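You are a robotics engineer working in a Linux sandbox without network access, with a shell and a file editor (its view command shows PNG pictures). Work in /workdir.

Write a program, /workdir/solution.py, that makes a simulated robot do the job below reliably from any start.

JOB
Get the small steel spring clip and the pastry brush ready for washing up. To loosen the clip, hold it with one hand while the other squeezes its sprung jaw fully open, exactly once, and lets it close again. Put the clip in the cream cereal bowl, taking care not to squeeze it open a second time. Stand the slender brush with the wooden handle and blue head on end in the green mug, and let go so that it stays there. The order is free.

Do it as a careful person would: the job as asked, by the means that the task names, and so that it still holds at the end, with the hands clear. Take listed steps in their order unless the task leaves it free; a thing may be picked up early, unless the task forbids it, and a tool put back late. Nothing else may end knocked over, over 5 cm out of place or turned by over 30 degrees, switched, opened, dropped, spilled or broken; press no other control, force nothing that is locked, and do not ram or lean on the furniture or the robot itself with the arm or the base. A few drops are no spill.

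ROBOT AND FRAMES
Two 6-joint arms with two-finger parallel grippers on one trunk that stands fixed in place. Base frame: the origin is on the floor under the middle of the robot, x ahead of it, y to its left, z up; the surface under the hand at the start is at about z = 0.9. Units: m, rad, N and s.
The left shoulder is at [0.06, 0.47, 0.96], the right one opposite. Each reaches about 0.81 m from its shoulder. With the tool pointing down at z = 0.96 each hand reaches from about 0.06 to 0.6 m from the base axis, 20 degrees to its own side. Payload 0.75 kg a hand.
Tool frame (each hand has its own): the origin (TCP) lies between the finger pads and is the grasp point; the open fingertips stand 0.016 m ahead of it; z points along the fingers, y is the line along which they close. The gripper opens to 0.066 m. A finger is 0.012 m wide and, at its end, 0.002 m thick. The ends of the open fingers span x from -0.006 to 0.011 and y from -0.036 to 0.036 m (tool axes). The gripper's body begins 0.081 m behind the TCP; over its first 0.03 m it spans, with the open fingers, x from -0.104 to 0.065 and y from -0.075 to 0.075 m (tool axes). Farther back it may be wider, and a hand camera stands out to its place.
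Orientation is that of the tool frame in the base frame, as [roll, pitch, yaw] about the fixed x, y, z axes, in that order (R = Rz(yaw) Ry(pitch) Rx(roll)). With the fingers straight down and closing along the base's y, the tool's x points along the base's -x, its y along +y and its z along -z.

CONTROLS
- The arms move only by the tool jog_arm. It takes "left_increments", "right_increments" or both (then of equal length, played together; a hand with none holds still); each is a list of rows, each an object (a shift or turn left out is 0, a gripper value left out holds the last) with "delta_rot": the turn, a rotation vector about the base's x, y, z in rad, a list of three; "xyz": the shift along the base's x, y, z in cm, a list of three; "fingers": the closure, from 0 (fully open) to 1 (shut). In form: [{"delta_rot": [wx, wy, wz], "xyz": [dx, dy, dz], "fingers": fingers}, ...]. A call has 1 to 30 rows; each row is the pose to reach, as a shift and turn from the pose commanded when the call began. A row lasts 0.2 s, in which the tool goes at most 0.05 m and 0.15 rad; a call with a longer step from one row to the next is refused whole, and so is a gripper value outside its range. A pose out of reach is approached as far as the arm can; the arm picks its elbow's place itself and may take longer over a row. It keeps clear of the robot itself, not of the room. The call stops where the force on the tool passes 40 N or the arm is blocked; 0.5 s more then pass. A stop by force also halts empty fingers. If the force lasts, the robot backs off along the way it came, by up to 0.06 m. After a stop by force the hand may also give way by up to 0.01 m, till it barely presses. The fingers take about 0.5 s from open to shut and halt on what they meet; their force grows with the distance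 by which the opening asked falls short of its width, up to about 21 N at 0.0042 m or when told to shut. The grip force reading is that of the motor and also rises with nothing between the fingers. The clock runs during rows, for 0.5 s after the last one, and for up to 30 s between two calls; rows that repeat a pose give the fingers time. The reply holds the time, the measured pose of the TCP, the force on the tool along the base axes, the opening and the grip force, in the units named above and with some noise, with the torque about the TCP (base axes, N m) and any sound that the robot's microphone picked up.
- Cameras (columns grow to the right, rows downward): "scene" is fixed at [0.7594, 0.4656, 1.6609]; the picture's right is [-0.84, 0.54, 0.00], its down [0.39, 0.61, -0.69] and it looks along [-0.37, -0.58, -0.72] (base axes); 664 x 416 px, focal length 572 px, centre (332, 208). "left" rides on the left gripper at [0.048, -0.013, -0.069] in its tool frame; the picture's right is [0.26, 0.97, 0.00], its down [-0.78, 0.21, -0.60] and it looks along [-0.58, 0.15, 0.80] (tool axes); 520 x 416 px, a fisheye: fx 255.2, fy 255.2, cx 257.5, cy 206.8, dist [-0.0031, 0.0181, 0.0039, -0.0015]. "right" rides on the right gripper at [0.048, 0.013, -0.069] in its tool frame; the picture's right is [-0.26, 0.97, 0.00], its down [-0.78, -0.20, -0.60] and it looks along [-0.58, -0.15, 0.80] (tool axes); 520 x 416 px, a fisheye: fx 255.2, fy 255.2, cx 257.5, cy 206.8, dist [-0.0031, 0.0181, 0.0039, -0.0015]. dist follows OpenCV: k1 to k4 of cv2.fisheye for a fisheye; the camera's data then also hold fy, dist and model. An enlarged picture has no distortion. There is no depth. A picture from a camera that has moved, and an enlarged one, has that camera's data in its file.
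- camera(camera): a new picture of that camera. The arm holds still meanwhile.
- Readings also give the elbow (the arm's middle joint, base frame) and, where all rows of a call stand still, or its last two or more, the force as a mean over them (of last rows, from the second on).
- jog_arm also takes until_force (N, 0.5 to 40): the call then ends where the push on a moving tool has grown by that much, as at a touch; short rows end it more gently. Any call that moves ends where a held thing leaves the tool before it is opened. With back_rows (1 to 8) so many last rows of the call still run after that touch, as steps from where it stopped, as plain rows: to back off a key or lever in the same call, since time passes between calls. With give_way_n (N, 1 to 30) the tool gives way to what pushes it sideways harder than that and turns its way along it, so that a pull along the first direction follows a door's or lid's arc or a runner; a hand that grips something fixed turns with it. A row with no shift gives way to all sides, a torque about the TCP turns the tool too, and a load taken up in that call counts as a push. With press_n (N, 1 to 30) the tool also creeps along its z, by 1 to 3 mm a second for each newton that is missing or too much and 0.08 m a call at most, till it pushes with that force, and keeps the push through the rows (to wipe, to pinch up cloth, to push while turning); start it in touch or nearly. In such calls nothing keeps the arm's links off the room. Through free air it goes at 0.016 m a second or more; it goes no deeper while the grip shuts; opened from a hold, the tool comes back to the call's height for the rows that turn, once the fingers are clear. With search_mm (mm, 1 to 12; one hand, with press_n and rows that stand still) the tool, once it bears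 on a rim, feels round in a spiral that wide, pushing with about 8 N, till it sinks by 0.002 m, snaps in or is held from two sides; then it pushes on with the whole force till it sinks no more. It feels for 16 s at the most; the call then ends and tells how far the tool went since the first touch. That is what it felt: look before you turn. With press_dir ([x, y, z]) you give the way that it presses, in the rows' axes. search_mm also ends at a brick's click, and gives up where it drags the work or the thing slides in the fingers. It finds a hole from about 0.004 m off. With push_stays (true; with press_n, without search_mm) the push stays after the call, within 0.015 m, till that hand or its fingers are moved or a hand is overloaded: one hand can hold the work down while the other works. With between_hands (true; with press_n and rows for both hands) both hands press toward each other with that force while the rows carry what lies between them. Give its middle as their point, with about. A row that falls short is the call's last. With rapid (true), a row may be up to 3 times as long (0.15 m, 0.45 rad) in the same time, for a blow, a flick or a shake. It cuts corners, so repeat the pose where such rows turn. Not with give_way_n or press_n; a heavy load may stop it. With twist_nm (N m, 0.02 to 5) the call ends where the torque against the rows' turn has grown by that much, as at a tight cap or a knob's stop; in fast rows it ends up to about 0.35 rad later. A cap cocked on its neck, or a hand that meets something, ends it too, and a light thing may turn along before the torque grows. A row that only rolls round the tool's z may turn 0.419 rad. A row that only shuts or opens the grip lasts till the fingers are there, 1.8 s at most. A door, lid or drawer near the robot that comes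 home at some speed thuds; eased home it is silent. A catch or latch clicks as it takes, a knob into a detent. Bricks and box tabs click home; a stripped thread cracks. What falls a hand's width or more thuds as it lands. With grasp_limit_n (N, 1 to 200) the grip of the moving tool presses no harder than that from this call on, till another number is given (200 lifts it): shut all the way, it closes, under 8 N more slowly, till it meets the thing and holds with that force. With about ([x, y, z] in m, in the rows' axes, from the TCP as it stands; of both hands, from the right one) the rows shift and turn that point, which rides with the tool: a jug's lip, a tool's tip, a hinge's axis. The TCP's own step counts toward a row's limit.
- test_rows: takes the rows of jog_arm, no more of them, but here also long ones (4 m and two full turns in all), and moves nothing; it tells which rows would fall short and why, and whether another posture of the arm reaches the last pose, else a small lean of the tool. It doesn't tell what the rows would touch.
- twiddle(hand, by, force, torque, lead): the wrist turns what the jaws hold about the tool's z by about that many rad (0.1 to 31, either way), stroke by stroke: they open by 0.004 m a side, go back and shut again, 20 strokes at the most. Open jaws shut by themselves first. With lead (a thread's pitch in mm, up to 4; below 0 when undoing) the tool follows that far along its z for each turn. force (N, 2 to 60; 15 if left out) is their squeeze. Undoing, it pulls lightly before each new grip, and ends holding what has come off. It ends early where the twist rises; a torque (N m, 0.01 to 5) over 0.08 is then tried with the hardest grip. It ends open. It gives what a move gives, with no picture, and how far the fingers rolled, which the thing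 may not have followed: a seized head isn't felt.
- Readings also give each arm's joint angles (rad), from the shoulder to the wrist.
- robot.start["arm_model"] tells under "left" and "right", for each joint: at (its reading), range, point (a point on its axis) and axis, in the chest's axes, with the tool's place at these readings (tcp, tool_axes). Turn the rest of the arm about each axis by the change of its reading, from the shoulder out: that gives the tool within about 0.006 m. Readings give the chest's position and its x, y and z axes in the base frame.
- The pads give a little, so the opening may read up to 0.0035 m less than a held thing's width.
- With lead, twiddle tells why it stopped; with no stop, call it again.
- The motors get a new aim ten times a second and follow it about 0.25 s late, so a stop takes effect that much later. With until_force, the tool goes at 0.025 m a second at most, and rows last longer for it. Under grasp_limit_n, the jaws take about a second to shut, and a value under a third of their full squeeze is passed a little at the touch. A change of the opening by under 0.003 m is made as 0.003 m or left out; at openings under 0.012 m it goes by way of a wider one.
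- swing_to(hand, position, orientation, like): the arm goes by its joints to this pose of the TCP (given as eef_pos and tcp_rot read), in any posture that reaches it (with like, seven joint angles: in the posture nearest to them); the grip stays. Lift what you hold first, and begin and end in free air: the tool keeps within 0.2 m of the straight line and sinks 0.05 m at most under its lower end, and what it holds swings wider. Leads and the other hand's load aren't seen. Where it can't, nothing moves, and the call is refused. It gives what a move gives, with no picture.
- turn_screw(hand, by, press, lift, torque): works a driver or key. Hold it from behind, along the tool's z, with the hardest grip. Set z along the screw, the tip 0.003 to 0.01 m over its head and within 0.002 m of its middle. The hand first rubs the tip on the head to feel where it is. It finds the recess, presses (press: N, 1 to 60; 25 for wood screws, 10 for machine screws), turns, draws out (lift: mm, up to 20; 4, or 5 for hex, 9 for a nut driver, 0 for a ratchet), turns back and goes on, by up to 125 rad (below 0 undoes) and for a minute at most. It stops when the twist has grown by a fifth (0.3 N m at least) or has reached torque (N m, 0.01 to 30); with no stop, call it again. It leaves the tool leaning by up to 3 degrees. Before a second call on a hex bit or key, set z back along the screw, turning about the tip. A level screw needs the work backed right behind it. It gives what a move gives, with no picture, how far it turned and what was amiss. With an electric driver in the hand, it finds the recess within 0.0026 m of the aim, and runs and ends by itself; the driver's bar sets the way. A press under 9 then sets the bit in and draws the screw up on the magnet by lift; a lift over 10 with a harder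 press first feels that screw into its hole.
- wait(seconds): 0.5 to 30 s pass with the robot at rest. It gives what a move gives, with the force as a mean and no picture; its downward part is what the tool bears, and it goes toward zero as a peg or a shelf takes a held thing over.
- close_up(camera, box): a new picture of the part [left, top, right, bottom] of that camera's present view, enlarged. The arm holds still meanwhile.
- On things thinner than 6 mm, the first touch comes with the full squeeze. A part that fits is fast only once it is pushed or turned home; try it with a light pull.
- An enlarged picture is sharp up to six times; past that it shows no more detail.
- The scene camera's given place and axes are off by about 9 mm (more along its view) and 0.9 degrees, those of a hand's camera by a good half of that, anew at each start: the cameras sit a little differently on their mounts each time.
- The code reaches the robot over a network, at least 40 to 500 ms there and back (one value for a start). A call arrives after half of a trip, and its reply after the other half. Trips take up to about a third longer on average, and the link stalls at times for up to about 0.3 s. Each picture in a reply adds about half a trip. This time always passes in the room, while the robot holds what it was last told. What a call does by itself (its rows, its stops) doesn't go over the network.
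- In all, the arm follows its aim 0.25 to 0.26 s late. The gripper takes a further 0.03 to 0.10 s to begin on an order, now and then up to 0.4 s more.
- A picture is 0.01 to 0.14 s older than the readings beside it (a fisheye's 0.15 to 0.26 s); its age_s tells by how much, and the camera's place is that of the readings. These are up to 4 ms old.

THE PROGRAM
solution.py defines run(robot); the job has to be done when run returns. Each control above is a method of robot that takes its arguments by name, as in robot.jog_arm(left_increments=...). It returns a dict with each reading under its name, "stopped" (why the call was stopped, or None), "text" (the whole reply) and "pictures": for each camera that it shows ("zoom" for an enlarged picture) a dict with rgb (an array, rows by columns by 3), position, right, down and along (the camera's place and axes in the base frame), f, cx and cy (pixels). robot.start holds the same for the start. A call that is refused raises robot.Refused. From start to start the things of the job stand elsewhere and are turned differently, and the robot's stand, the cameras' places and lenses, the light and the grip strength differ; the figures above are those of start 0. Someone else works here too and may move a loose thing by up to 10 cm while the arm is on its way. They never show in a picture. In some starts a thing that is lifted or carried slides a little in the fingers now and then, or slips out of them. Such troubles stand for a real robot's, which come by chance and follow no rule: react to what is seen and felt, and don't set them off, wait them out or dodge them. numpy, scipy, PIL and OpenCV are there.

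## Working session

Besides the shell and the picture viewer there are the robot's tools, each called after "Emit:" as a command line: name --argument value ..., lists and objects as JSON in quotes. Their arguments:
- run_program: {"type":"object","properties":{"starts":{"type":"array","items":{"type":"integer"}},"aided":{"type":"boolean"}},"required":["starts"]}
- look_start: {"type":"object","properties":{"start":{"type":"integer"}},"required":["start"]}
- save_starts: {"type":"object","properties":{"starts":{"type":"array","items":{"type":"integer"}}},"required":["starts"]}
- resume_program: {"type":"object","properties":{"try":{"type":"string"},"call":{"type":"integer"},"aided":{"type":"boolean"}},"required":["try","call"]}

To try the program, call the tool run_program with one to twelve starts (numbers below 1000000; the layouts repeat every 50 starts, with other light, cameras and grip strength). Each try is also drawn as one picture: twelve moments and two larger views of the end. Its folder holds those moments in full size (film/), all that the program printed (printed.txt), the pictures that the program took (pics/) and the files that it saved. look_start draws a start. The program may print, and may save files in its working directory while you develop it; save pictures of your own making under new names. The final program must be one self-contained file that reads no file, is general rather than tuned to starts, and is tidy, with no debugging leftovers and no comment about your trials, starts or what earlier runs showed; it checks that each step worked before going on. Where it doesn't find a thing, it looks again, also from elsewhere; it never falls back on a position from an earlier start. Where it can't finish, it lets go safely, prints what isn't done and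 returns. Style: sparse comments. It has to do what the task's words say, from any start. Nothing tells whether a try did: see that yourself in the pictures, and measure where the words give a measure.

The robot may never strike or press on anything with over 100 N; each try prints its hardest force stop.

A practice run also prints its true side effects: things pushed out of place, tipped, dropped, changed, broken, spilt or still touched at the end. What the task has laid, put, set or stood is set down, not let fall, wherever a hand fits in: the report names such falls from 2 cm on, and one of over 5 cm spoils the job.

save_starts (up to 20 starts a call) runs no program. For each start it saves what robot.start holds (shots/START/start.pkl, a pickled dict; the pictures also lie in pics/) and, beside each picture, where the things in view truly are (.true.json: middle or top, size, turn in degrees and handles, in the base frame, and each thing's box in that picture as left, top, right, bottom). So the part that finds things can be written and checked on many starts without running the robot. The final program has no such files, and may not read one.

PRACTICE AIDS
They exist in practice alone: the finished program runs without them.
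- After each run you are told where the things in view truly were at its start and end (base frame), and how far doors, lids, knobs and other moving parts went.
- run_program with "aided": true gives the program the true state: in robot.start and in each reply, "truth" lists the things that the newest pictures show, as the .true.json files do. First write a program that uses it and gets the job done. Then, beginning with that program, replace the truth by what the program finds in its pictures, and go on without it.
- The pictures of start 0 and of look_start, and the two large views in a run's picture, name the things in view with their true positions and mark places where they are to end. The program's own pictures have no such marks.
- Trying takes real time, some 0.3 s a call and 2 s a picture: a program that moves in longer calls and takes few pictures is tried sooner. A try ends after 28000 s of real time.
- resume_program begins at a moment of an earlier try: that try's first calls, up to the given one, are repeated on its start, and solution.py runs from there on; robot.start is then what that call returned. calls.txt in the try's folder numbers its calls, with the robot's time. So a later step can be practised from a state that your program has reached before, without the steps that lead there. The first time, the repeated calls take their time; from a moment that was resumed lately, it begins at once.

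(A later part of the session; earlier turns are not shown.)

View /workdir/dev/v.png

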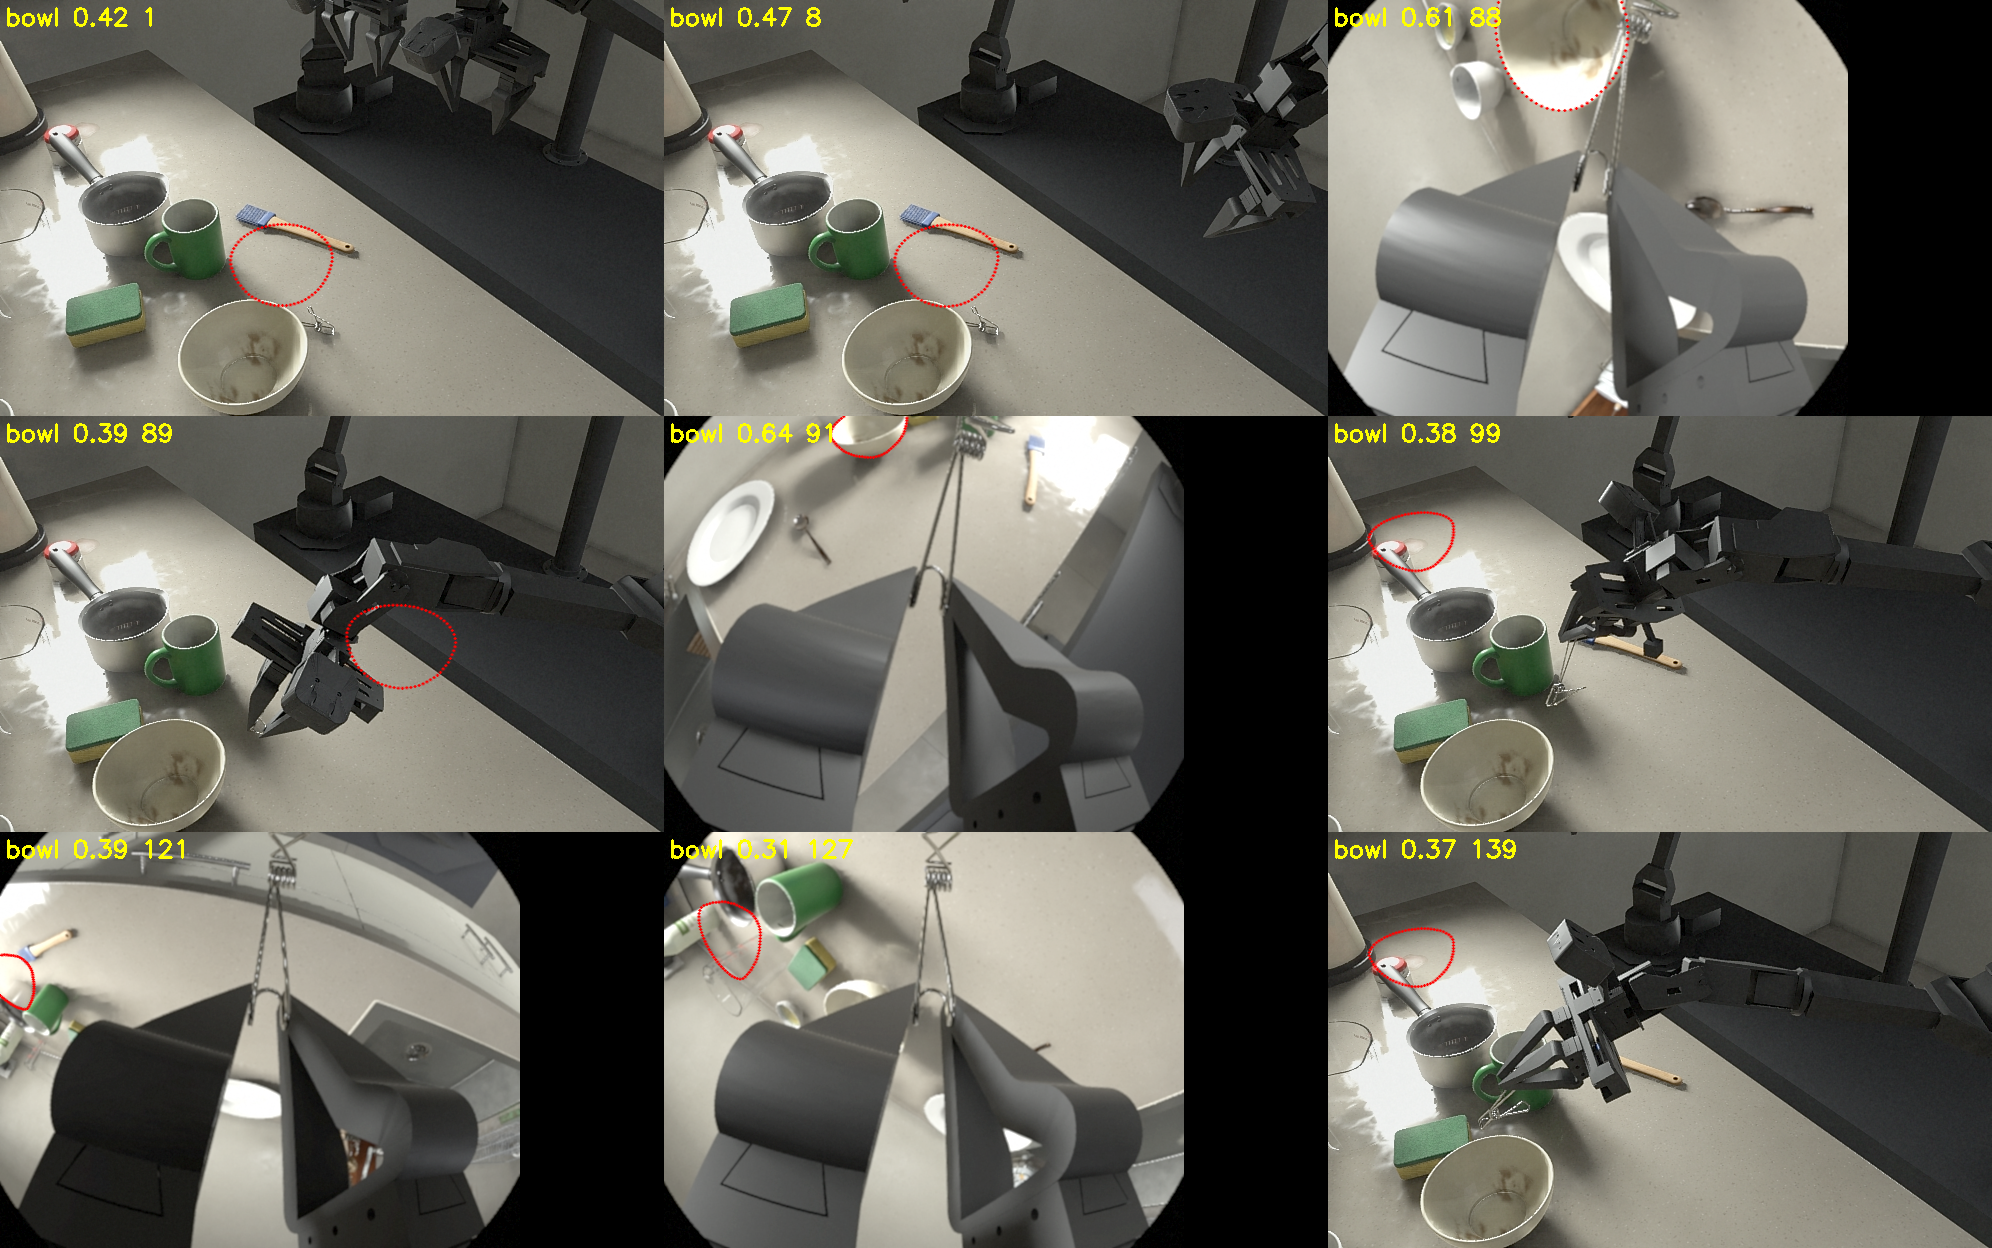

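```bash
cd /workdir/dev && wc -l src/*.py && cat src/a_kin.py src/b_view.py src/c_hand.py
```

```text
  167 src/a_kin.py
  126 src/b_view.py
  101 src/c_hand.py
  195 src/d_arm.py
  189 src/e_clip.py
  143 src/f_solid.py
   97 src/g_room.py
  271 src/h_plan.py
  446 src/i_job.py
 1735 total
from functools import lru_cache

import cv2
import numpy as np
from scipy import ndimage
from scipy.optimize import least_squares
from scipy.spatial.distance import cdist
from scipy.spatial.transform import Rotation

UP = np.array([0.0, 0.0, 1.0])
SIDE = {"left": 1.0, "right": -1.0}
TABLE = 0.9
CELL = 0.005
GRID = np.dstack(list(np.mgrid[0.12:0.9:CELL, -0.75:0.75:CELL, TABLE:TABLE + 0.5]))  # the counter's plane
RANDOM = np.random.default_rng(0)


class Setback(Exception):
    """A step did not work out."""


# ---------------------------------------------------------------- geometry

def unit(v):
    return np.asarray(v, float) / (np.linalg.norm(v, axis=-1, keepdims=True) + 1e-12)


def rot(v):
    return cv2.Rodrigues(np.asarray(v, float))[0]


def rotvec(R):
    return Rotation.from_matrix(R).as_rotvec()


def rx(a):
    return rot([a, 0, 0])


def ry(a):
    return rot([0, a, 0])


def rz(a):
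    return rot([0, 0, a])


def pose(R=np.eye(3), p=(0, 0, 0)):
    T = np.eye(4)
    T[:3, :3], T[:3, 3] = R, p
    return T


def inv(T):
    return pose(T[:3, :3].T, -T[:3, :3].T @ T[:3, 3])


def apply(T, points):
    return np.asarray(points, float) @ T[:3, :3].T + T[:3, 3]


def shifted(T, by):
    return pose(T[:3, :3], T[:3, 3] + by)


def gap(A, B):
    """Distance and angle between two poses."""
    cos = (np.sum(A[:3, :3] * B[:3, :3]) - 1) / 2
    return np.linalg.norm(A[:3, 3] - B[:3, 3]), np.arccos(np.clip(cos, -1, 1))


def between(A, B, s):
    turn = rot(s * rotvec(B[:3, :3] @ A[:3, :3].T))
    return pose(turn @ A[:3, :3], A[:3, 3] + s * (B[:3, 3] - A[:3, 3]))


def through(R, point, place):
    """The pose with this orientation that brings a point of its own to a place."""
    return pose(R, place - R @ point)


def heading(v):
    return np.arctan2(v[1], v[0])


def placed(T, spheres):
    return np.c_[apply(T, spheres[:, :3]), spheres[:, 3]]


def ring(radius, height, angles):
    return np.c_[radius * np.cos(angles), radius * np.sin(angles), np.full(len(angles), height)]


def box(low, high):
    return np.stack(np.meshgrid(*zip(low, high)), -1).reshape(-1, 3)


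def best_of(found):
    return max(list(found) + [(None, 0.0)], key=lambda f: f[1])


def cheapest(cost, low, high, draws=400, steps=150):
    """Random search within bounds, then small steps from the best: parameters (or None) and cost."""
    low, high = np.array(low, float), np.array(high, float)
    best, least = None, np.inf
    for k in range(draws + steps):
        x = RANDOM.uniform(low, high)
        if k >= draws and best is not None:
            size = 0.12 * 0.1 ** ((k - draws) / steps)
            x = np.clip(best + RANDOM.normal(0, size * (high - low)) * (RANDOM.random(len(x)) < 0.5), low, high)
        value = cost(x)
        if value < least:
            best, least = x, value
    return best, least


# -------------------------------------------------------------- kinematics

class Kinematics:
    """A waist, two parallel joints and a spherical wrist."""

    def __init__(self, model, chest):
        used = [0, 1, 3, 4, 5, 6]
        points = np.array(model["point"]) + chest
        self.limits = np.array(model["range"])[used]
        self.sign = np.sign(model["axis"][0][2])
        self.shoulder = points[1]
        upper = points[3] - points[1]
        self.upper = np.linalg.norm(upper)
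        self.fore = np.linalg.norm(points[5] - points[3])
        self.hand = np.linalg.norm(np.array(model["tcp"]) + chest - points[5])
        ahead = rz(self.sign * model["at"][0])[:, 0]
        self.bend = np.arctan2(upper @ ahead, upper[2]) - model["at"][1]
        self.skew = np.eye(3)  # turns the hand from how it is read to how it is seen to stand

    def links(self, q):
        waist = rz(self.sign * q[0])
        elbow = self.shoulder + self.upper * (waist @ ry(q[1] + self.bend))[:, 2]
        fore = waist @ ry(q[1] + q[2])
        return elbow, elbow + self.fore * fore[:, 2], fore

    def forward(self, q):
        _, wrist, fore = self.links(q)
        R = fore @ rz(self.sign * q[3]) @ ry(q[4]) @ rz(self.sign * q[5])
        return pose(self.skew @ R, wrist + self.hand * R[:, 2])

    def inverse(self, T, spare=1.0):
        """Joints for a pose, clear of the limits, a stretched arm and a straight wrist; else None."""
        R = self.skew.T @ T[:3, :3]
        d = T[:3, 3] - self.hand * R[:, 2] - self.shoulder
        span = np.linalg.norm(d)
        if not 0.14 < span < self.upper + self.fore - 0.004 - 0.010 * spare or np.hypot(d[0], d[1]) < 0.08:
            return None
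        waist, slope = heading(d), np.arctan2(np.hypot(d[0], d[1]), d[2])
        a = np.arccos((self.upper ** 2 + span ** 2 - self.fore ** 2) / (2 * self.upper * span))
        b = np.arccos((self.fore ** 2 + span ** 2 - self.upper ** 2) / (2 * self.fore * span))
        lift = slope - a - self.bend
        W = (rz(waist) @ ry(slope + b)).T @ R
        q = np.array([self.sign * waist, lift, slope + b - lift, self.sign * np.arctan2(W[1, 2], W[0, 2]),
                      np.arccos(np.clip(W[2, 2], -1, 1)), self.sign * np.arctan2(W[2, 1], -W[2, 0])])
        return q if self.allows(q, spare) else None

    def allows(self, q, spare=0.0):
        margin = 0.02 + 0.05 * spare
        folded = 0.65 * np.cos(q[4]) + 0.76 * np.sin(q[4]) * np.cos(q[5])  # the hand's bracket against the forearm
        return (np.all(q > self.limits[:, 0] + margin) and np.all(q < self.limits[:, 1] - margin)
                and q[4] > 0.1 + 0.15 * spare and folded > -0.85 + 0.05 * spare)

# ---------------------------------------------------------------- pictures

def sample(image, uv, border=cv2.BORDER_CONSTANT):
    """Bilinear values of an image at an array of pixel positions."""
    flat = np.asarray(uv, np.float32).reshape(-1, 2)
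    count = len(flat)
    flat = np.pad(flat, ((0, -count % 512), (0, 0))).reshape(-1, 512, 2)
    values = cv2.remap(image, flat, None, cv2.INTER_LINEAR, borderMode=border)
    return values.reshape((-1,) + image.shape[2:])[:count].reshape(uv.shape[:-1] + image.shape[2:])


class View:
    """A picture and its camera; a hand's view also knows the tool's pose."""

    def __init__(self, picture):
        self.rgb = np.ascontiguousarray(picture["rgb"], np.uint8)
        self.height, self.width = self.rgb.shape[:2]
        axes = np.c_[picture["right"], picture["down"], picture["along"]]
        self.camera = pose(Rotation.from_matrix(axes).as_matrix(), picture["position"])
        self.f = float(picture["f"])
        self.centre = np.array([picture["cx"], picture["cy"]], float) - 0.5
        self.dist = picture["dist"] if picture.get("model") == "fisheye" else None
        self.tool = None
        self.free = np.ones(self.rgb.shape[:2], np.float32)
        if self.dist is not None:
            rows, cols = np.indices(self.free.shape)
            self.free[np.hypot(cols - self.centre[0], rows - self.centre[1]) > 1.03 * self.f] = 0
        self._slopes = self._tints = None

    def _bent(self, angle):
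        return angle * (1 + np.polyval(np.r_[self.dist[::-1], 0], angle ** 2))

    def project(self, points, camera=None):
        camera = self.camera if camera is None else camera
        d = (np.asarray(points) - camera[:3, 3]) @ camera[:3, :3]
        if self.dist is None:
            return self.centre + self.f * d[..., :2] / np.maximum(d[..., 2:], 1e-3)
        r = np.linalg.norm(d[..., :2], axis=-1, keepdims=True) + 1e-12
        return self.centre + self.f * d[..., :2] / r * self._bent(np.minimum(np.arctan2(r, d[..., 2:]), 1.6))

    def rays(self, uv):
        d = (np.asarray(uv, float) - self.centre) / self.f
        if self.dist is None:
            return unit(np.concatenate([d, np.ones_like(d[..., :1])], -1)) @ self.camera[:3, :3].T
        r = np.linalg.norm(d, axis=-1, keepdims=True) + 1e-12
        angles = np.linspace(0, 1.5, 300)
        angle = np.interp(r, self._bent(angles), angles)
        return np.concatenate([d / r * np.sin(angle), np.cos(angle)], -1) @ self.camera[:3, :3].T

    def on_plane(self, uv, z):
        rays = self.rays(uv)
        return self.camera[:3, 3] + rays * (z - self.camera[2, 3]) / np.minimum(rays[..., 2:], -0.05)

    def grounded(self, T):
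        """A pose seen from afar, moved along the line of sight onto the counter."""
        ray = T[:3, 3] - self.camera[:3, 3]
        return shifted(T, ray * (TABLE - T[2, 3]) / ray[2])

    def scale(self, point):
        """Pixels per metre at a point."""
        d = np.asarray(point) - self.camera[:3, 3]
        depth = np.linalg.norm(d, axis=-1) if self.dist is not None else d @ self.camera[:3, 2]
        return self.f / np.maximum(depth, 0.01)

    def sees(self, points):
        return sample(self.free, self.project(points)) > 0.99

    def slopes(self):
        """The brightness gradient, in units of what stands out from the grain."""
        if self._slopes is None:
            grey = np.sqrt(cv2.cvtColor(self.rgb.astype(np.float32), cv2.COLOR_RGB2GRAY) + 12)
            grey = cv2.GaussianBlur(grey, (0, 0), 0.6)
            g = np.dstack([cv2.Scharr(grey, cv2.CV_32F, 1, 0), cv2.Scharr(grey, cv2.CV_32F, 0, 1)]) / 32
            self._slopes = g / np.float32(0.09 + 2.0 * np.median(np.abs(g)))
        return self._slopes

    def tints(self):
        """How cream, green, blue and wooden each pixel is; differences hardly depend on the colour cast."""
        if self._tints is None:
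            logs = np.log(cv2.GaussianBlur(self.rgb.astype(np.float32), (0, 0), 0.7) + 10)
            mix = np.float32([[0.6, 0.8, -0.5], [-1.2, 1.5, -0.3], [-0.7, 0, 0.7], [1.2, -0.2, -1.0]])
            self._tints = logs @ mix.T / np.float32(0.2)
        return self._tints


def settle(view, T, match, pivot, reaches, freedom):
    """Pulls a model onto the picture; freedom is the covariance of its turn about the pivot and its shift."""
    stiffness, moved = np.linalg.inv(freedom), np.zeros(6)
    for reach in reaches:
        hinge = apply(T, pivot)
        reach = max(2.0, reach * view.scale(hinge))
        points, n, s, response = match(T, reach)
        best = np.argmax(response * (1 - 0.35 * (s / reach) ** 2), 1)
        offset, strength, uv = s[best], response[np.arange(len(best)), best].clip(0, 1), view.project(points)
        G = np.stack([((view.project(points + 1e-4 * e) - uv) * n).sum(1) / 1e-4 for e in np.eye(3)], 1)
        J, x = np.c_[np.cross(points - hinge, G), G], np.zeros(6)
        for k in range(6):
            w = strength ** 2 / (1 + ((offset - J @ x) / max(0.8, reach * 0.7 ** k)) ** 2) / max(1.0, 0.3 * reach) ** 2
            x = np.linalg.solve(J.T @ (J * w[:, None]) + stiffness, J.T @ (w * offset) - stiffness @ moved)
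        moved += x
        T = pose(rot(x[:3]), hinge + x[3:] - rot(x[:3]) @ hinge) @ T
    return T


def leeway(tilt, spin, shift):
    return np.diag([tilt, tilt, spin, shift, shift, shift]) ** 2


def lattice(view, place, shift, step, depths):
    """Places around one, spaced finely across the line of sight."""
    ray = unit(place - view.camera[:3, 3])
    a, across = unit(np.cross(ray, view.camera[:3, 0])), np.arange(-shift, shift + 1e-6, step)
    return place + np.stack(np.meshgrid(across, across, depths), -1).reshape(-1, 3) @ [a, np.cross(ray, a), ray]


def frame(view, points, margin, camera=None):
    """A box of a camera's picture around points."""
    around = np.reshape(points, (-1, 1, 3)) + margin * np.r_[np.eye(3), -np.eye(3)]
    uv = view.project(around.reshape(-1, 3), camera)
    size = np.array([view.width, view.height])
    low, high = np.clip(uv.min(0), 0, size), np.clip(uv.max(0), 0, size)
    half = np.clip((high - low) / 2, 45, 190)
    half = np.maximum(half, 0.6 * half.max())
    middle = np.clip((low + high) / 2, half, size - half)
    return [int(v) for v in np.r_[middle - half, middle + half]]

# ------------------------------------------------------ the hand and its camera

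OPENING = 0.066
TIP = np.array([0.0025, 0.0, 0.016])  # the middle of the fingertips in the tool frame
MOUNT = {hand: pose(Rotation.from_matrix(np.array([[0.256 * s, 0.9667, 0.0], [-0.7757, 0.2054 * s, -0.5967],
                                                   [-0.5768, 0.1528 * s, 0.8024]]).T).as_matrix(),
                    [0.0478, -0.0127 * s, -0.0704]) for hand, s in SIDE.items()}
# Cross sections of a finger: z, half width, inner and outer face.
FINGER = np.array([[16, 5.0, 0.5, 1.6], [-24, 15.5, 3.2, 15.0], [-38, 19.5, 4.0, 20.0]]) / 1000
KNUCKLE = np.array([[-38, 19.5, 4.0, 20.0], [-46, 29.0, 4.0, 22.0], [-54, 31.0, 4.0, 24.0],
                    [-62, 25.0, 4.0, 26.0], [-78, 25.0, 4.0, 36.0]]) / 1000


def finger_corners(sections, width, side):
    return np.array([[TIP[0] + e * half, side * (width / 2 + y), z]
                     for z, half, inner, outer in sections for e in (1, -1) for y in (inner, outer)])


def hide(view, corners, margin=3):
    """Marks what lies behind a convex part as not in view."""
    mix = np.linspace(0, 1, 5)[:, None, None, None]
    points = (mix * corners[None, :, None] + (1 - mix) * corners[None, None]).reshape(-1, 3)
    points = points[(points - view.camera[:3, 3]) @ view.camera[:3, 2] > 0.003]
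    if len(points) > 3:
        hull = cv2.convexHull(view.project(points).astype(np.int32))
        cv2.fillConvexPoly(view.free, hull, 0)
        cv2.polylines(view.free, [hull], True, 0, 2 * margin + 1)


def hide_fingers(view, tool, width, sides=(1, -1)):
    for side in sides:
        for sections in (FINGER, KNUCKLE):
            hide(view, apply(tool, finger_corners(sections, width, side)))


@lru_cache(maxsize=None)
def hand_spheres(width):
    """The hand as spheres in the tool frame: x, y, z, radius."""
    balls = []
    for side in (1, -1):
        for z, half, y, r in ((15, 4, 1, 1), (9, 5, 2, 2), (2, 5.5, 4, 3), (-7, 7, 5.5, 4.5), (-18, 8.5, 8, 6),
                              (-32, 11, 11, 8), (-48, 18, 13, 11), (-66, 15, 20, 14)):
            balls += [[2.5 + e * half, side * (500 * width + y), z, r] for e in (-1, 0, 1)]
    balls += [[x, y, z, 15] for x in (-14, 12) for y in (-54, -36, -18, 0, 18, 36, 54) for z in (-93, -112)]
    balls += [[52, y, -76, 17] for y in (-12, 12)] + [[36, 0, -105, 18], [-45, 0, -122, 20]]
    balls += [[x, y, z, 17] for x, z in ((-72, -119), (-93, -109)) for y in (-10, 10)]
    balls += [[0, 0, z, 36] for z in (-135, -165, -200)]
    return np.array(balls) / 1000


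def finger_outline(width):
    points, tangents = [], []
    for side in (1, -1):
        c = finger_corners(FINGER, width, side)
        for a, b, count in ((c[1], c[5], 14), (c[0], c[2], 10), (c[2], c[6], 14)):
            points += [a + t * (b - a) for t in np.linspace(0.08, 0.85, count)]
            tangents += [unit(b - a)] * count
    return np.array(points), np.array(tangents)


def normals(view, points, tangents, camera=None):
    t = unit(view.project(points + 0.001 * tangents, camera) - view.project(points, camera))
    return np.stack([-t[..., 1], t[..., 0]], -1)


def nearest_edges(view, uv, n, reach):
    """Offset and strength of the clearest edge along each normal."""
    s = np.arange(-reach, reach + 0.1, 0.25)
    t = np.c_[n[:, 1], -n[:, 0]]
    at = uv[:, None] + n[:, None] * s[None, :, None]
    g = np.mean([sample(view.slopes(), at + k * t[:, None]) for k in (-2, -1, 0, 1, 2)], 0)
    g = ndimage.gaussian_filter1d(np.abs((g * n[:, None]).sum(-1)), 2, axis=1)
    best = np.argmax(g * (1 - 0.5 * (s / reach) ** 2), 1)
    return s[best], np.tanh(g[np.arange(len(uv)), best])


def fit_mount(view, hand, width):
    """Where the camera sits on the hand, from the outline of the open fingers."""
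    points, tangents = finger_outline(width)
    n = normals(view, points, tangents, MOUNT[hand])
    blur = view.f / 200
    soft = cv2.GaussianBlur(view.slopes(), (0, 0), blur) * blur
    steps = np.arange(-0.018, 0.0181, 0.0012)
    shifts = np.stack(np.meshgrid(steps, steps, steps), -1).reshape(-1, 3)
    g = sample(soft, view.project(points[None] - shifts[:, None], MOUNT[hand]))
    x = np.r_[shifts[np.argmax(np.tanh(np.abs((g * n).sum(-1))).mean(1))], 0, 0, 0]

    def mount(x):
        return pose(rot(x[3:]) @ MOUNT[hand][:3, :3], MOUNT[hand][:3, 3] + x[:3])

    for reach in (6, 4, 2.5):
        uv = view.project(points, mount(x))
        offset, weight = nearest_edges(view, uv, n, reach)
        x = least_squares(lambda x: np.r_[weight * (((view.project(points, mount(x)) - uv) * n).sum(1) - offset),
                                          x[3:] / [0.006, 0.001, 0.006]],
                          x, loss="soft_l1", f_scale=0.7, x_scale=0.001).x
    offset, weight = nearest_edges(view, view.project(points, mount(x)), n, 3)
    agree = ((np.abs(offset) < 1.3) & (weight > 0.35)).reshape(2, -1).mean(1)
    return mount(x), agree.min()
```

```bash
cd /workdir/dev && cat src/d_arm.py src/e_clip.py
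```

```text
# -------------------------------------------------------------------- arms

PLAY = np.array([0.004, 0.028, 0.010, 0.005, 0.004, 0.004])  # the command that friction swallows at a reversal, rad


class Arm:
    def __init__(self, robot, hand):
        self.robot, self.hand = robot, hand
        self.kin = Kinematics(robot.start["arm_model"][hand], np.array(robot.start["chest position"]))
        self.read(robot.start)
        self.command, self.play, self.lag, self.way = self.q.copy(), PLAY.copy(), np.zeros(6), np.zeros(6)
        self.other = None
        self.load, self.grip = None, None  # what is held, and its pose in the tool frame
        self.way_out = None  # a pose in free air, while the hand is close to something
        self.floor = TABLE  # the counter's height, as this hand last saw it
        self.mount, self.mount_match, self.skew_doubt = MOUNT[hand], 0.4, 0.07 ** 2 * np.eye(2)
        self.lens = View(robot.start["pictures"][hand])
        self.calibrate(robot.start["pictures"][hand])
        self.lens.camera = self.mount
        hide_fingers(self.lens, np.eye(4), OPENING)

    @property
    def tool(self):
        return self.kin.forward(self.q)

    def read(self, reply):
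        self.q = np.array(reply[self.hand + "_joint angles"])[[0, 1, 3, 4, 5, 6]]
        self.width = reply[self.hand + "_gripper_width"]

    def spheres(self, q, width=None):
        """The hand and the arm at these joints; without a width, as they are and with the load."""
        T, (elbow, wrist, _) = self.kin.forward(q), self.kin.links(q)
        links = np.r_[np.linspace(wrist, elbow, 8), [(elbow + self.kin.shoulder) / 2 + 0.05 * UP]]
        parts = [placed(T, hand_spheres(round(width or self.width, 3))), np.c_[links, np.full(len(links), 0.04)]]
        if self.load and width is None:
            parts.append(placed(T @ self.grip, BODIES[self.load]))
        return np.concatenate(parts)

    def follow(self, path, speed=1.0, widths=None):
        """Goes through joint waypoints, leading each joint by its friction. Returns why it stopped, if it did."""
        rows, start, last, aim = [], self.q, self.q, self.command
        middle, lead = self.lag - self.way * self.play / 2, self.command - self.q
        for k, q in enumerate(path):
            lead = np.clip(lead + 12 * (q - last), np.minimum(lead, middle - self.play / 2),
                           np.maximum(lead, middle + self.play / 2))
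            fine = [self.kin.forward(aim + s * (q + lead - aim)) for s in np.linspace(0, 1, 7)]
            steps = np.array([gap(a, b) for a, b in zip(fine, fine[1:])]) / [0.04, 0.135]
            shares = np.linspace(0, 1, int(6 * steps.max() / speed) + 2)
            if k == len(path) - 1:
                shares = np.r_[shares[:-1], 1 - shares[1] * np.array([0.45, 0.15, 0, 0, 0])]
            rows += [(aim + s * (q + lead - aim), widths and widths[k]) for s in shares[1:]]
            last, aim = q, q + lead
        stopped = None
        while rows and not stopped:
            stopped, rows = self.send(rows[:30]), rows[30:]
        turned = np.ptp([start, *path], axis=0) > np.abs(last - start) + 0.004
        self.learn_friction(np.where(turned, 0.0, self.q - start))
        self.way = np.where(turned, np.sign(lead - middle), self.way)
        self.lag = np.where(turned, self.command - self.q + middle - lead + self.way * self.play / 2, self.lag)
        if stopped:
            self.lag, self.way = np.zeros(6), np.zeros(6)
        return stopped

    def learn_friction(self, moved):
        lag, way = self.command - self.q, np.sign(moved) * (np.abs(moved) > 0.0025)
        swallowed = (self.lag - lag) * self.way
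        if np.abs(moved).max() < 0.12 and lag.any():
            self.play = np.where(way * self.way < 0, 0.75 * self.play + 0.22 * swallowed, self.play)
            self.play = np.where((way == 0) & (swallowed > self.play), 1.05 * swallowed, self.play)
            self.play = np.clip(self.play, 0.5 * PLAY, PLAY * [2.5, 1.6, 2, 1.3, 1.3, 1.3])
        self.lag = np.where((way != 0) | (swallowed < 0), lag, self.lag)
        self.way = np.where(way != 0, way, self.way)

    def send(self, rows):
        origin, increments = self.kin.forward(self.command), []
        for q, width in rows:
            T = self.kin.forward(q)
            row = {"xyz": (100 * (T[:3, 3] - origin[:3, 3])).tolist(),
                   "delta_rot": (rotvec(T[:3, :3] @ origin[:3, :3].T) @ self.kin.skew).tolist()}
            if width is not None:
                row["fingers"] = float(np.clip(1 - width / OPENING, 0, 1))
            increments.append(row)
        reply = self.robot.jog_arm(**{self.hand + "_increments": increments})
        self.read(reply)
        self.other.read(reply)
        self.command = rows[-1][0]
        if reply["stopped"]:
            self.command, self.lag, self.way = self.q.copy(), np.zeros(6), np.zeros(6)
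        return reply["stopped"]

    def line(self, A, B, spare=0.0, step=0.02):
        """Joint waypoints along a straight line, or None."""
        count = int(max(np.array(gap(A, B)) / [step, 4 * step])) + 1
        path = [self.kin.inverse(A, -0.35)]
        for k in range(count):
            q = self.kin.inverse(between(A, B, (k + 1) / count), spare)
            if q is None or (path[-1] is not None and np.abs(q - path[-1]).max() > 0.9):
                return None
            path.append(q)
        return path[1:]

    def check_load(self):
        if self.load and self.width < 0.003:
            lost, self.load = self.load, None
            raise Setback("the %s has left the %s hand" % (lost, self.hand))

    def move(self, plan, speed):
        """Follows the path that plan() gives, and goes on if the load only stirred in the fingers."""
        for _ in range(4):
            path = plan()
            if path is None:
                raise Setback("the %s arm has no way to its next pose" % self.hand)
            stopped = self.follow(path, speed)
            self.check_load()
            if not stopped:
                return
            if "held thing" not in stopped:
                break
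        raise Setback("the %s arm was stopped: %s" % (self.hand, stopped))

    def go(self, T, speed=0.4, within=1.0, trims=3):
        """Moves along a straight line and trims what is left."""
        for _ in range(1 + trims):
            self.move(lambda: self.line(self.tool, T), speed)
            if gap(self.tool, T)[0] < within:
                break
        note('go', self.hand, 1e3 * (self.tool - T)[:3, 3])  #D
        if gap(self.tool, T)[0] > 0.02:
            raise Setback("the %s hand did not get where it was sent" % self.hand)

    def set_width(self, width, rows=1):
        self.send([(self.command, w) for w in np.linspace(self.width, width, rows + 1)[1:]] + [(self.command, width)] * 3)

    def release(self, width):
        self.load = None
        for _ in range(3):
            if self.width < width - 0.004:
                self.set_width(width, 4)

    def calibrate(self, picture):
        if self.mount_match < 0.85 and self.width > 0.06:
            mount, match = fit_mount(View(picture), self.hand, self.width)
            if match > self.mount_match:
                self.mount, self.mount_match = mount, match

    def view_of(self, picture):
        view = View(picture)
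        read = view.camera @ inv(MOUNT[self.hand])
        view.tool = pose(self.kin.skew @ read[:3, :3], read[:3, 3])
        view.camera = view.tool @ self.mount
        hide_fingers(view, view.tool, self.width)
        return view

    def look(self):
        picture = self.robot.camera(camera=self.hand)["pictures"][self.hand]
        self.calibrate(picture)
        return self.view_of(picture)

    def zoom(self, points, margin):
        part = frame(self.lens, points, margin, self.tool @ self.mount)
        return self.view_of(self.robot.close_up(camera=self.hand, box=part)["pictures"]["zoom"])

    def level(self, view, found):
        """Learns the hand's skew from things that stand on the counter; returns the correction for this view."""
        rows, values = [], []
        for name, T in found.items():
            middle = SOLIDS[name].bounds.mean(0)
            place, doubt = apply(T, middle), max(1.0, 700 / view.scale(T[:3, 3])) ** 2
            rows.append(np.cross(place - view.tool[:3, 3], UP)[:2] / (0.014 * doubt))
            values.append((TABLE + max(middle[2], 0.005) - place[2]) / (0.014 * doubt))
            if name != "brush":
                rows += list(np.eye(2) / (0.02 * doubt))
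                values += list(np.cross(T[:3, 2], UP)[:2] / (0.02 * doubt))
        if not rows:
            return np.eye(4)
        rows = np.array(rows)
        self.skew_doubt = np.linalg.inv(np.linalg.inv(self.skew_doubt + 0.008 ** 2 * np.eye(2)) + rows.T @ rows)
        turn = rot(np.r_[self.skew_doubt @ rows.T @ values, 0])
        self.kin.skew = turn @ self.kin.skew
        correction = through(turn, view.tool[:3, 3], view.tool[:3, 3])
        view.tool, view.camera = correction @ view.tool, correction @ view.camera
        return correction


class SceneCamera:
    def __init__(self, robot):
        self.robot, self.lens = robot, View(robot.start["pictures"]["scene"])

    def look(self):
        return View(self.robot.camera(camera="scene")["pictures"]["scene"])

    def zoom(self, points, margin):
        return View(self.robot.close_up(camera="scene", box=frame(self.lens, points, margin))["pictures"]["zoom"])

# ---------------------------------------------------------- seeing the clip
# The clip's frame, as it rests lever up: origin under the coil, x toward the hook, z up.

WIRE = 0.00078
COIL = np.array([0.0, 0.0, 0.0089])
HOOK = np.array([0.0585, 0.0, 0.0085])
JAW_TRAVEL = np.radians(44)
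CLIP_BODY = np.array([[-2, 5.7, 4.4], [-20, 5.8, 0.7], [-19.7, -5.6, 0.7], [7.6, -4.2, 6.1], [61.4, -5.6, 13.7],
                      [63.6, -5.6, 12.4], [64.1, -5.6, 9], [63.2, -5.5, 6.5], [54.5, -5.3, 2.5], [50.6, -4.1, 1.2],
                      [48.4, -0.3, 0.4], [50.3, 3.6, 1.1], [54.3, 5.1, 2.5], [63.2, 5.5, 6.6], [64, 5.6, 9.5],
                      [63.4, 5.6, 12.6], [61.4, 5.6, 14], [4.3, -1.3, 5.6]]) / 1000
CLIP_LEVER = np.array([[-21.5, 5.9, 3.9], [-21.3, -5.6, 3.3], [9.4, 4.4, 40.8], [11.3, -1, 41.9],
                       [9.6, -7.6, 38.6], [-4.4, 4.1, 12.5]]) / 1000
CLIP_CORNERS = np.r_[CLIP_BODY, CLIP_LEVER]
RESTS = [np.eye(3), rx(np.radians(86.6)), rx(np.radians(-92.3))]  # lever up, and on either side
COIL_TURNS = 0.004 * np.array([[np.cos(16 * t), t, np.sin(16 * t)] for t in np.linspace(-1, 1, 150)])


def clip_wire(step, opened=0.0):
    """Points along the wire, their directions and their part: 0 jaw, 1 stem, 2 hook, 3 lever."""
    points, tangents, parts = [], [], []
    for line in (CLIP_BODY, (CLIP_LEVER - COIL) @ ry(opened).T + COIL):
        for a, b in zip(line, line[1:]):
            count = max(1, round(np.linalg.norm(b - a) / step))
            for t in (np.arange(count) + 0.5) / count:
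                points.append(a + t * (b - a))
                tangents.append(unit(b - a))
                parts.append(np.digitize(points[-1][0], [0.0, 0.047]) if line is CLIP_BODY else 3)
    return np.array(points), np.array(tangents), np.array(parts)


def wire_response(view, points, tangents, reach):
    """How much the picture looks like a wire, at offsets across each model point."""
    uv, scale = view.project(points), view.scale(points.mean(0))
    nearness = view.scale(points)[:, None] / scale
    t = view.project(points + 0.001 * tangents) - uv
    usable = view.sees(points) & (np.linalg.norm(t / nearness, axis=1) > 0.0003 * scale)
    t = unit(t)
    n = np.c_[-t[:, 1], t[:, 0]]
    half = round(2 * (WIRE * scale + 0.8))
    s = 0.5 * np.arange(-int(2 * reach) - 3 * half, int(2 * reach) + 3 * half + 1)
    at = (uv[:, None] + (n * nearness)[:, None] * s[None, :, None]).astype(np.float32)
    along = (max(1.5, 0.0008 * scale) * t[:, None]).astype(np.float32)
    g = sum(cv2.remap(view.slopes(), at + k * along, None, cv2.INTER_LINEAR) for k in (-1, 0, 1)) / 3
    g = (g[..., 0] * n[:, :1] + g[..., 1] * n[:, 1:]).astype(np.float32)
    busy = np.tanh(cv2.dilate(np.abs(g), np.ones((1, 3))))
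    inner = cv2.blur(busy, (2 * half + 1, 1))
    outer = (cv2.blur(busy, (4 * half + 1, 1)) * (4 * half + 1) - inner * (2 * half + 1)) / (2 * half)
    window = np.ones((1, 2 * half + 1))
    two_sided = np.tanh(1.5 * np.minimum(cv2.dilate(g, window), cv2.dilate(-g, window)).clip(0))
    response = cv2.GaussianBlur((inner - 0.6 * outer) * two_sided, (5, 1), 1.0)[:, 3 * half:-3 * half]
    return n / nearness, s[3 * half:-3 * half], response * usable[:, None], usable


def coil_match(view, T):
    """How much busier the picture is on the coil than around it."""
    inside, around = (apply(T, COIL + k * COIL_TURNS) for k in (1.0, 2.0))
    if view.sees(inside).mean() < 0.7:
        return np.nan
    inside, around = (np.tanh(0.7 * np.linalg.norm(sample(view.slopes(), view.project(p)), axis=1))
                      for p in (inside, around))
    return inside.mean() - np.quantile(around, 0.3)


def clip_score(view, T, wire):
    """The match of the whole clip; its worst part in view counts extra."""
    points, tangents, parts = wire
    *_, response, usable = wire_response(view, apply(T, points), tangents @ T[:3, :3].T, 1.0)
    if usable.mean() < 0.25:
        return 0.0
    values, coil = response.max(1), coil_match(view, T)
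    each = [values[usable & (parts == k)].mean() for k in range(4) if np.sum(usable & (parts == k)) > 7]
    return 0.55 * values[usable].mean() + 0.3 * np.nanmin(each + [coil]) + 0.15 * np.nan_to_num(coil, nan=min(each))


def fit_clip(view, T, wire, turn):
    def match(T, reach):
        points = apply(T, wire[0])
        return (points,) + wire_response(view, points, wire[1] @ T[:3, :3].T, reach)[:3]

    T = settle(view, T, match, HOOK, (0.003, 0.002, 0.002, 0.0015, 0.001), leeway(turn, turn, 0.02))
    return T, clip_score(view, T, wire)


def stroke(direction, half):
    kernel = np.zeros((2 * half + 1, 2 * half + 1), np.uint8)
    ends = np.round(half + half * np.array([direction, -direction])).astype(int).tolist()
    return cv2.line(kernel, ends[0], ends[1], 1)


def line_maps(view, scale):
    """Thin lines in eight directions, spread by the search's tolerance."""
    maps = []
    for angle in np.arange(8) * np.pi / 8:
        t = np.array([np.cos(angle), np.sin(angle)], np.float32)
        n = np.array([-t[1], t[0]])
        along = stroke(t, max(3, int(0.0015 * scale))).astype(np.float32)
        g = cv2.filter2D(view.slopes() @ n, -1, along / along.sum())
        across = stroke(n, round(WIRE * scale + 1.1))
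        maps.append(np.tanh(1.3 * np.minimum(cv2.dilate(g, across), cv2.dilate(-g, across)).clip(0)) * view.free)
    maps = np.array(maps)
    r = max(1, round(0.0014 * scale))
    disc = cv2.getStructuringElement(cv2.MORPH_ELLIPSE, (2 * r + 1, 2 * r + 1))
    spread = [cv2.GaussianBlur(cv2.dilate(m, disc), (0, 0), 0.6 * r) for m in (maps - 0.6 * np.roll(maps, 4, 0)).clip(0)]
    spread = np.array([m - 0.7 * cv2.blur(m, (14 * r + 1, 14 * r + 1)) for m in spread])
    return spread, cv2.GaussianBlur(maps.mean(0), (0, 0), 0.002 * scale)


def search_clip(view, turns, places, keep, turn=0.05):
    """The best match among these orientations with the coil at these places: pose, score."""
    places = places[view.sees(places)]
    if not len(places):
        return None, 0.0
    scale = float(np.median(view.scale(places)))
    maps, busy = line_maps(view, scale)
    wide = 2 * int(0.008 * scale) + 1
    busy = busy * (busy > 0.6 * cv2.dilate(busy, np.ones((wide, wide))))
    places = places[np.argsort(-sample(busy, view.project(places)))[:1500]]
    points, tangents, _ = clip_wire(0.006)
    axes = view.camera[:3, :3]
    origins = ((places - view.camera[:3, 3]) @ axes).astype(np.float32)
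    scores = []
    for R in turns:
        local, d = ((points - COIL) @ R.T @ axes).astype(np.float32), (tangents @ R.T @ axes).astype(np.float32)
        z = np.maximum(origins[:, None, 2] + local[:, 2], 0.01)
        x, y = (origins[:, None, 0] + local[:, 0]) / z, (origins[:, None, 1] + local[:, 1]) / z
        way = np.rint(np.arctan2(d[:, 1] - y * d[:, 2], d[:, 0] - x * d[:, 2]) * (8 / np.pi)).astype(int) & 7
        col = np.clip(view.f * x + float(view.centre[0] + 0.5), 0, view.width - 1).astype(int)
        row = np.clip(view.f * y + float(view.centre[1] + 0.5), 0, view.height - 1).astype(int)
        scores.append(maps[way, row, col].mean(1))
    scores, wire, found = np.array(scores), clip_wire(0.0015), []
    for _ in range(keep):
        i, j = np.unravel_index(np.argmax(scores), scores.shape)
        alike = np.einsum("nij,ij->n", turns, turns[i]) > 1 + 2 * np.cos(0.2)
        scores[np.ix_(alike, np.linalg.norm(places - places[j], axis=1) < 0.005)] = -1
        found.append(fit_clip(view, through(turns[i], COIL, places[j]), wire, turn))
    return polish_clip(view, best_of(found)[0], wire, turn)


def polish_clip(view, T, wire, turn):
    """Refits from other distances and pitches, which one picture tells apart least."""
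    if T is None:
        return None, 0.0
    ray = apply(T, HOOK) - view.camera[:3, 3]
    starts = [shifted(T @ through(ry(pitch), HOOK, HOOK), further * ray)
              for pitch in (-0.12, -0.06, 0, 0.06, 0.12) for further in (-0.04, 0, 0.04)]
    return best_of(fit_clip(view, start, wire, turn) for start in starts)


def tangles(view):
    """Places on the counter with lines of many directions in plain surroundings, the clearest first."""
    g = view.slopes() / np.sqrt(1 + np.sum(view.slopes() ** 2, 2, keepdims=True))
    xx, yy, xy = (cv2.GaussianBlur(g[..., i] * g[..., j], (0, 0), 2.0) for i, j in ((0, 0), (1, 1), (0, 1)))
    uv = view.project(GRID + 0.01 * UP)
    free = sample(cv2.erode(view.free, np.ones((7, 7))), uv)
    spots = (cv2.GaussianBlur(sample(xx + yy - np.hypot(xx - yy, 2 * xy), uv) * free, (0, 0), 2)
             - 0.8 * cv2.GaussianBlur(sample(xx + yy, uv) * free, (0, 0), 12))
    within = (np.abs(GRID[..., 0] - 0.46) < 0.28) & (np.abs(GRID[..., 1]) < 0.6)
    peaks = (spots == ndimage.maximum_filter(spots, 21)) & (spots > 0) & within
    return GRID[peaks][np.argsort(-spots[peaks])]


def find_clip(view, floor=TABLE):
    """The clip at rest, anywhere in an enlarged picture: pose, score."""
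    step = max(2, int(0.0016 * view.scale(view.on_plane([view.width / 2, view.height / 2], floor))))
    uv = np.mgrid[0:view.width:step, 0:view.height:step].reshape(2, -1).T
    places = np.concatenate([view.on_plane(uv, floor + height) for height in (0.003, 0.017)])
    turns = np.array([rz(a) @ rest for rest in RESTS + [ry(0.17)] for a in np.radians(np.arange(0, 360, 4))])
    return search_clip(view, turns, places, 10)


def track_clip(view, T, shift, swing, axis, turn=0.05):
    """The clip near an expected pose, shifted or swung about an axis: pose, score."""
    coil = apply(T, COIL)
    places = lattice(view, coil, shift, 0.0015, np.linspace(-shift, shift, 2 * int(shift / 0.006) + 1))
    turns = np.array([rot(k * axis) @ T[:3, :3] for k in np.linspace(-swing, swing, 2 * int(swing / 0.05) + 1)])
    return best_of([polish_clip(view, T, clip_wire(0.0015), turn), search_clip(view, turns, places, 4, turn)])


def track_jaw(view, T):
    """The clip between the squeezing fingers: its pose, the share of its travel that the jaw has gone, score."""
    found = []
    for share in np.linspace(0, 1, 7):
        wire = clip_wire(0.0015, share * JAW_TRAVEL)
        for pitch in (-0.16, -0.08, 0, 0.08, 0.16):
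            fitted, score = fit_clip(view, T @ through(ry(pitch), HOOK, HOOK), wire, 0.012)
            found.append((fitted, share, score))
    return max(found, key=lambda f: f[2])
```

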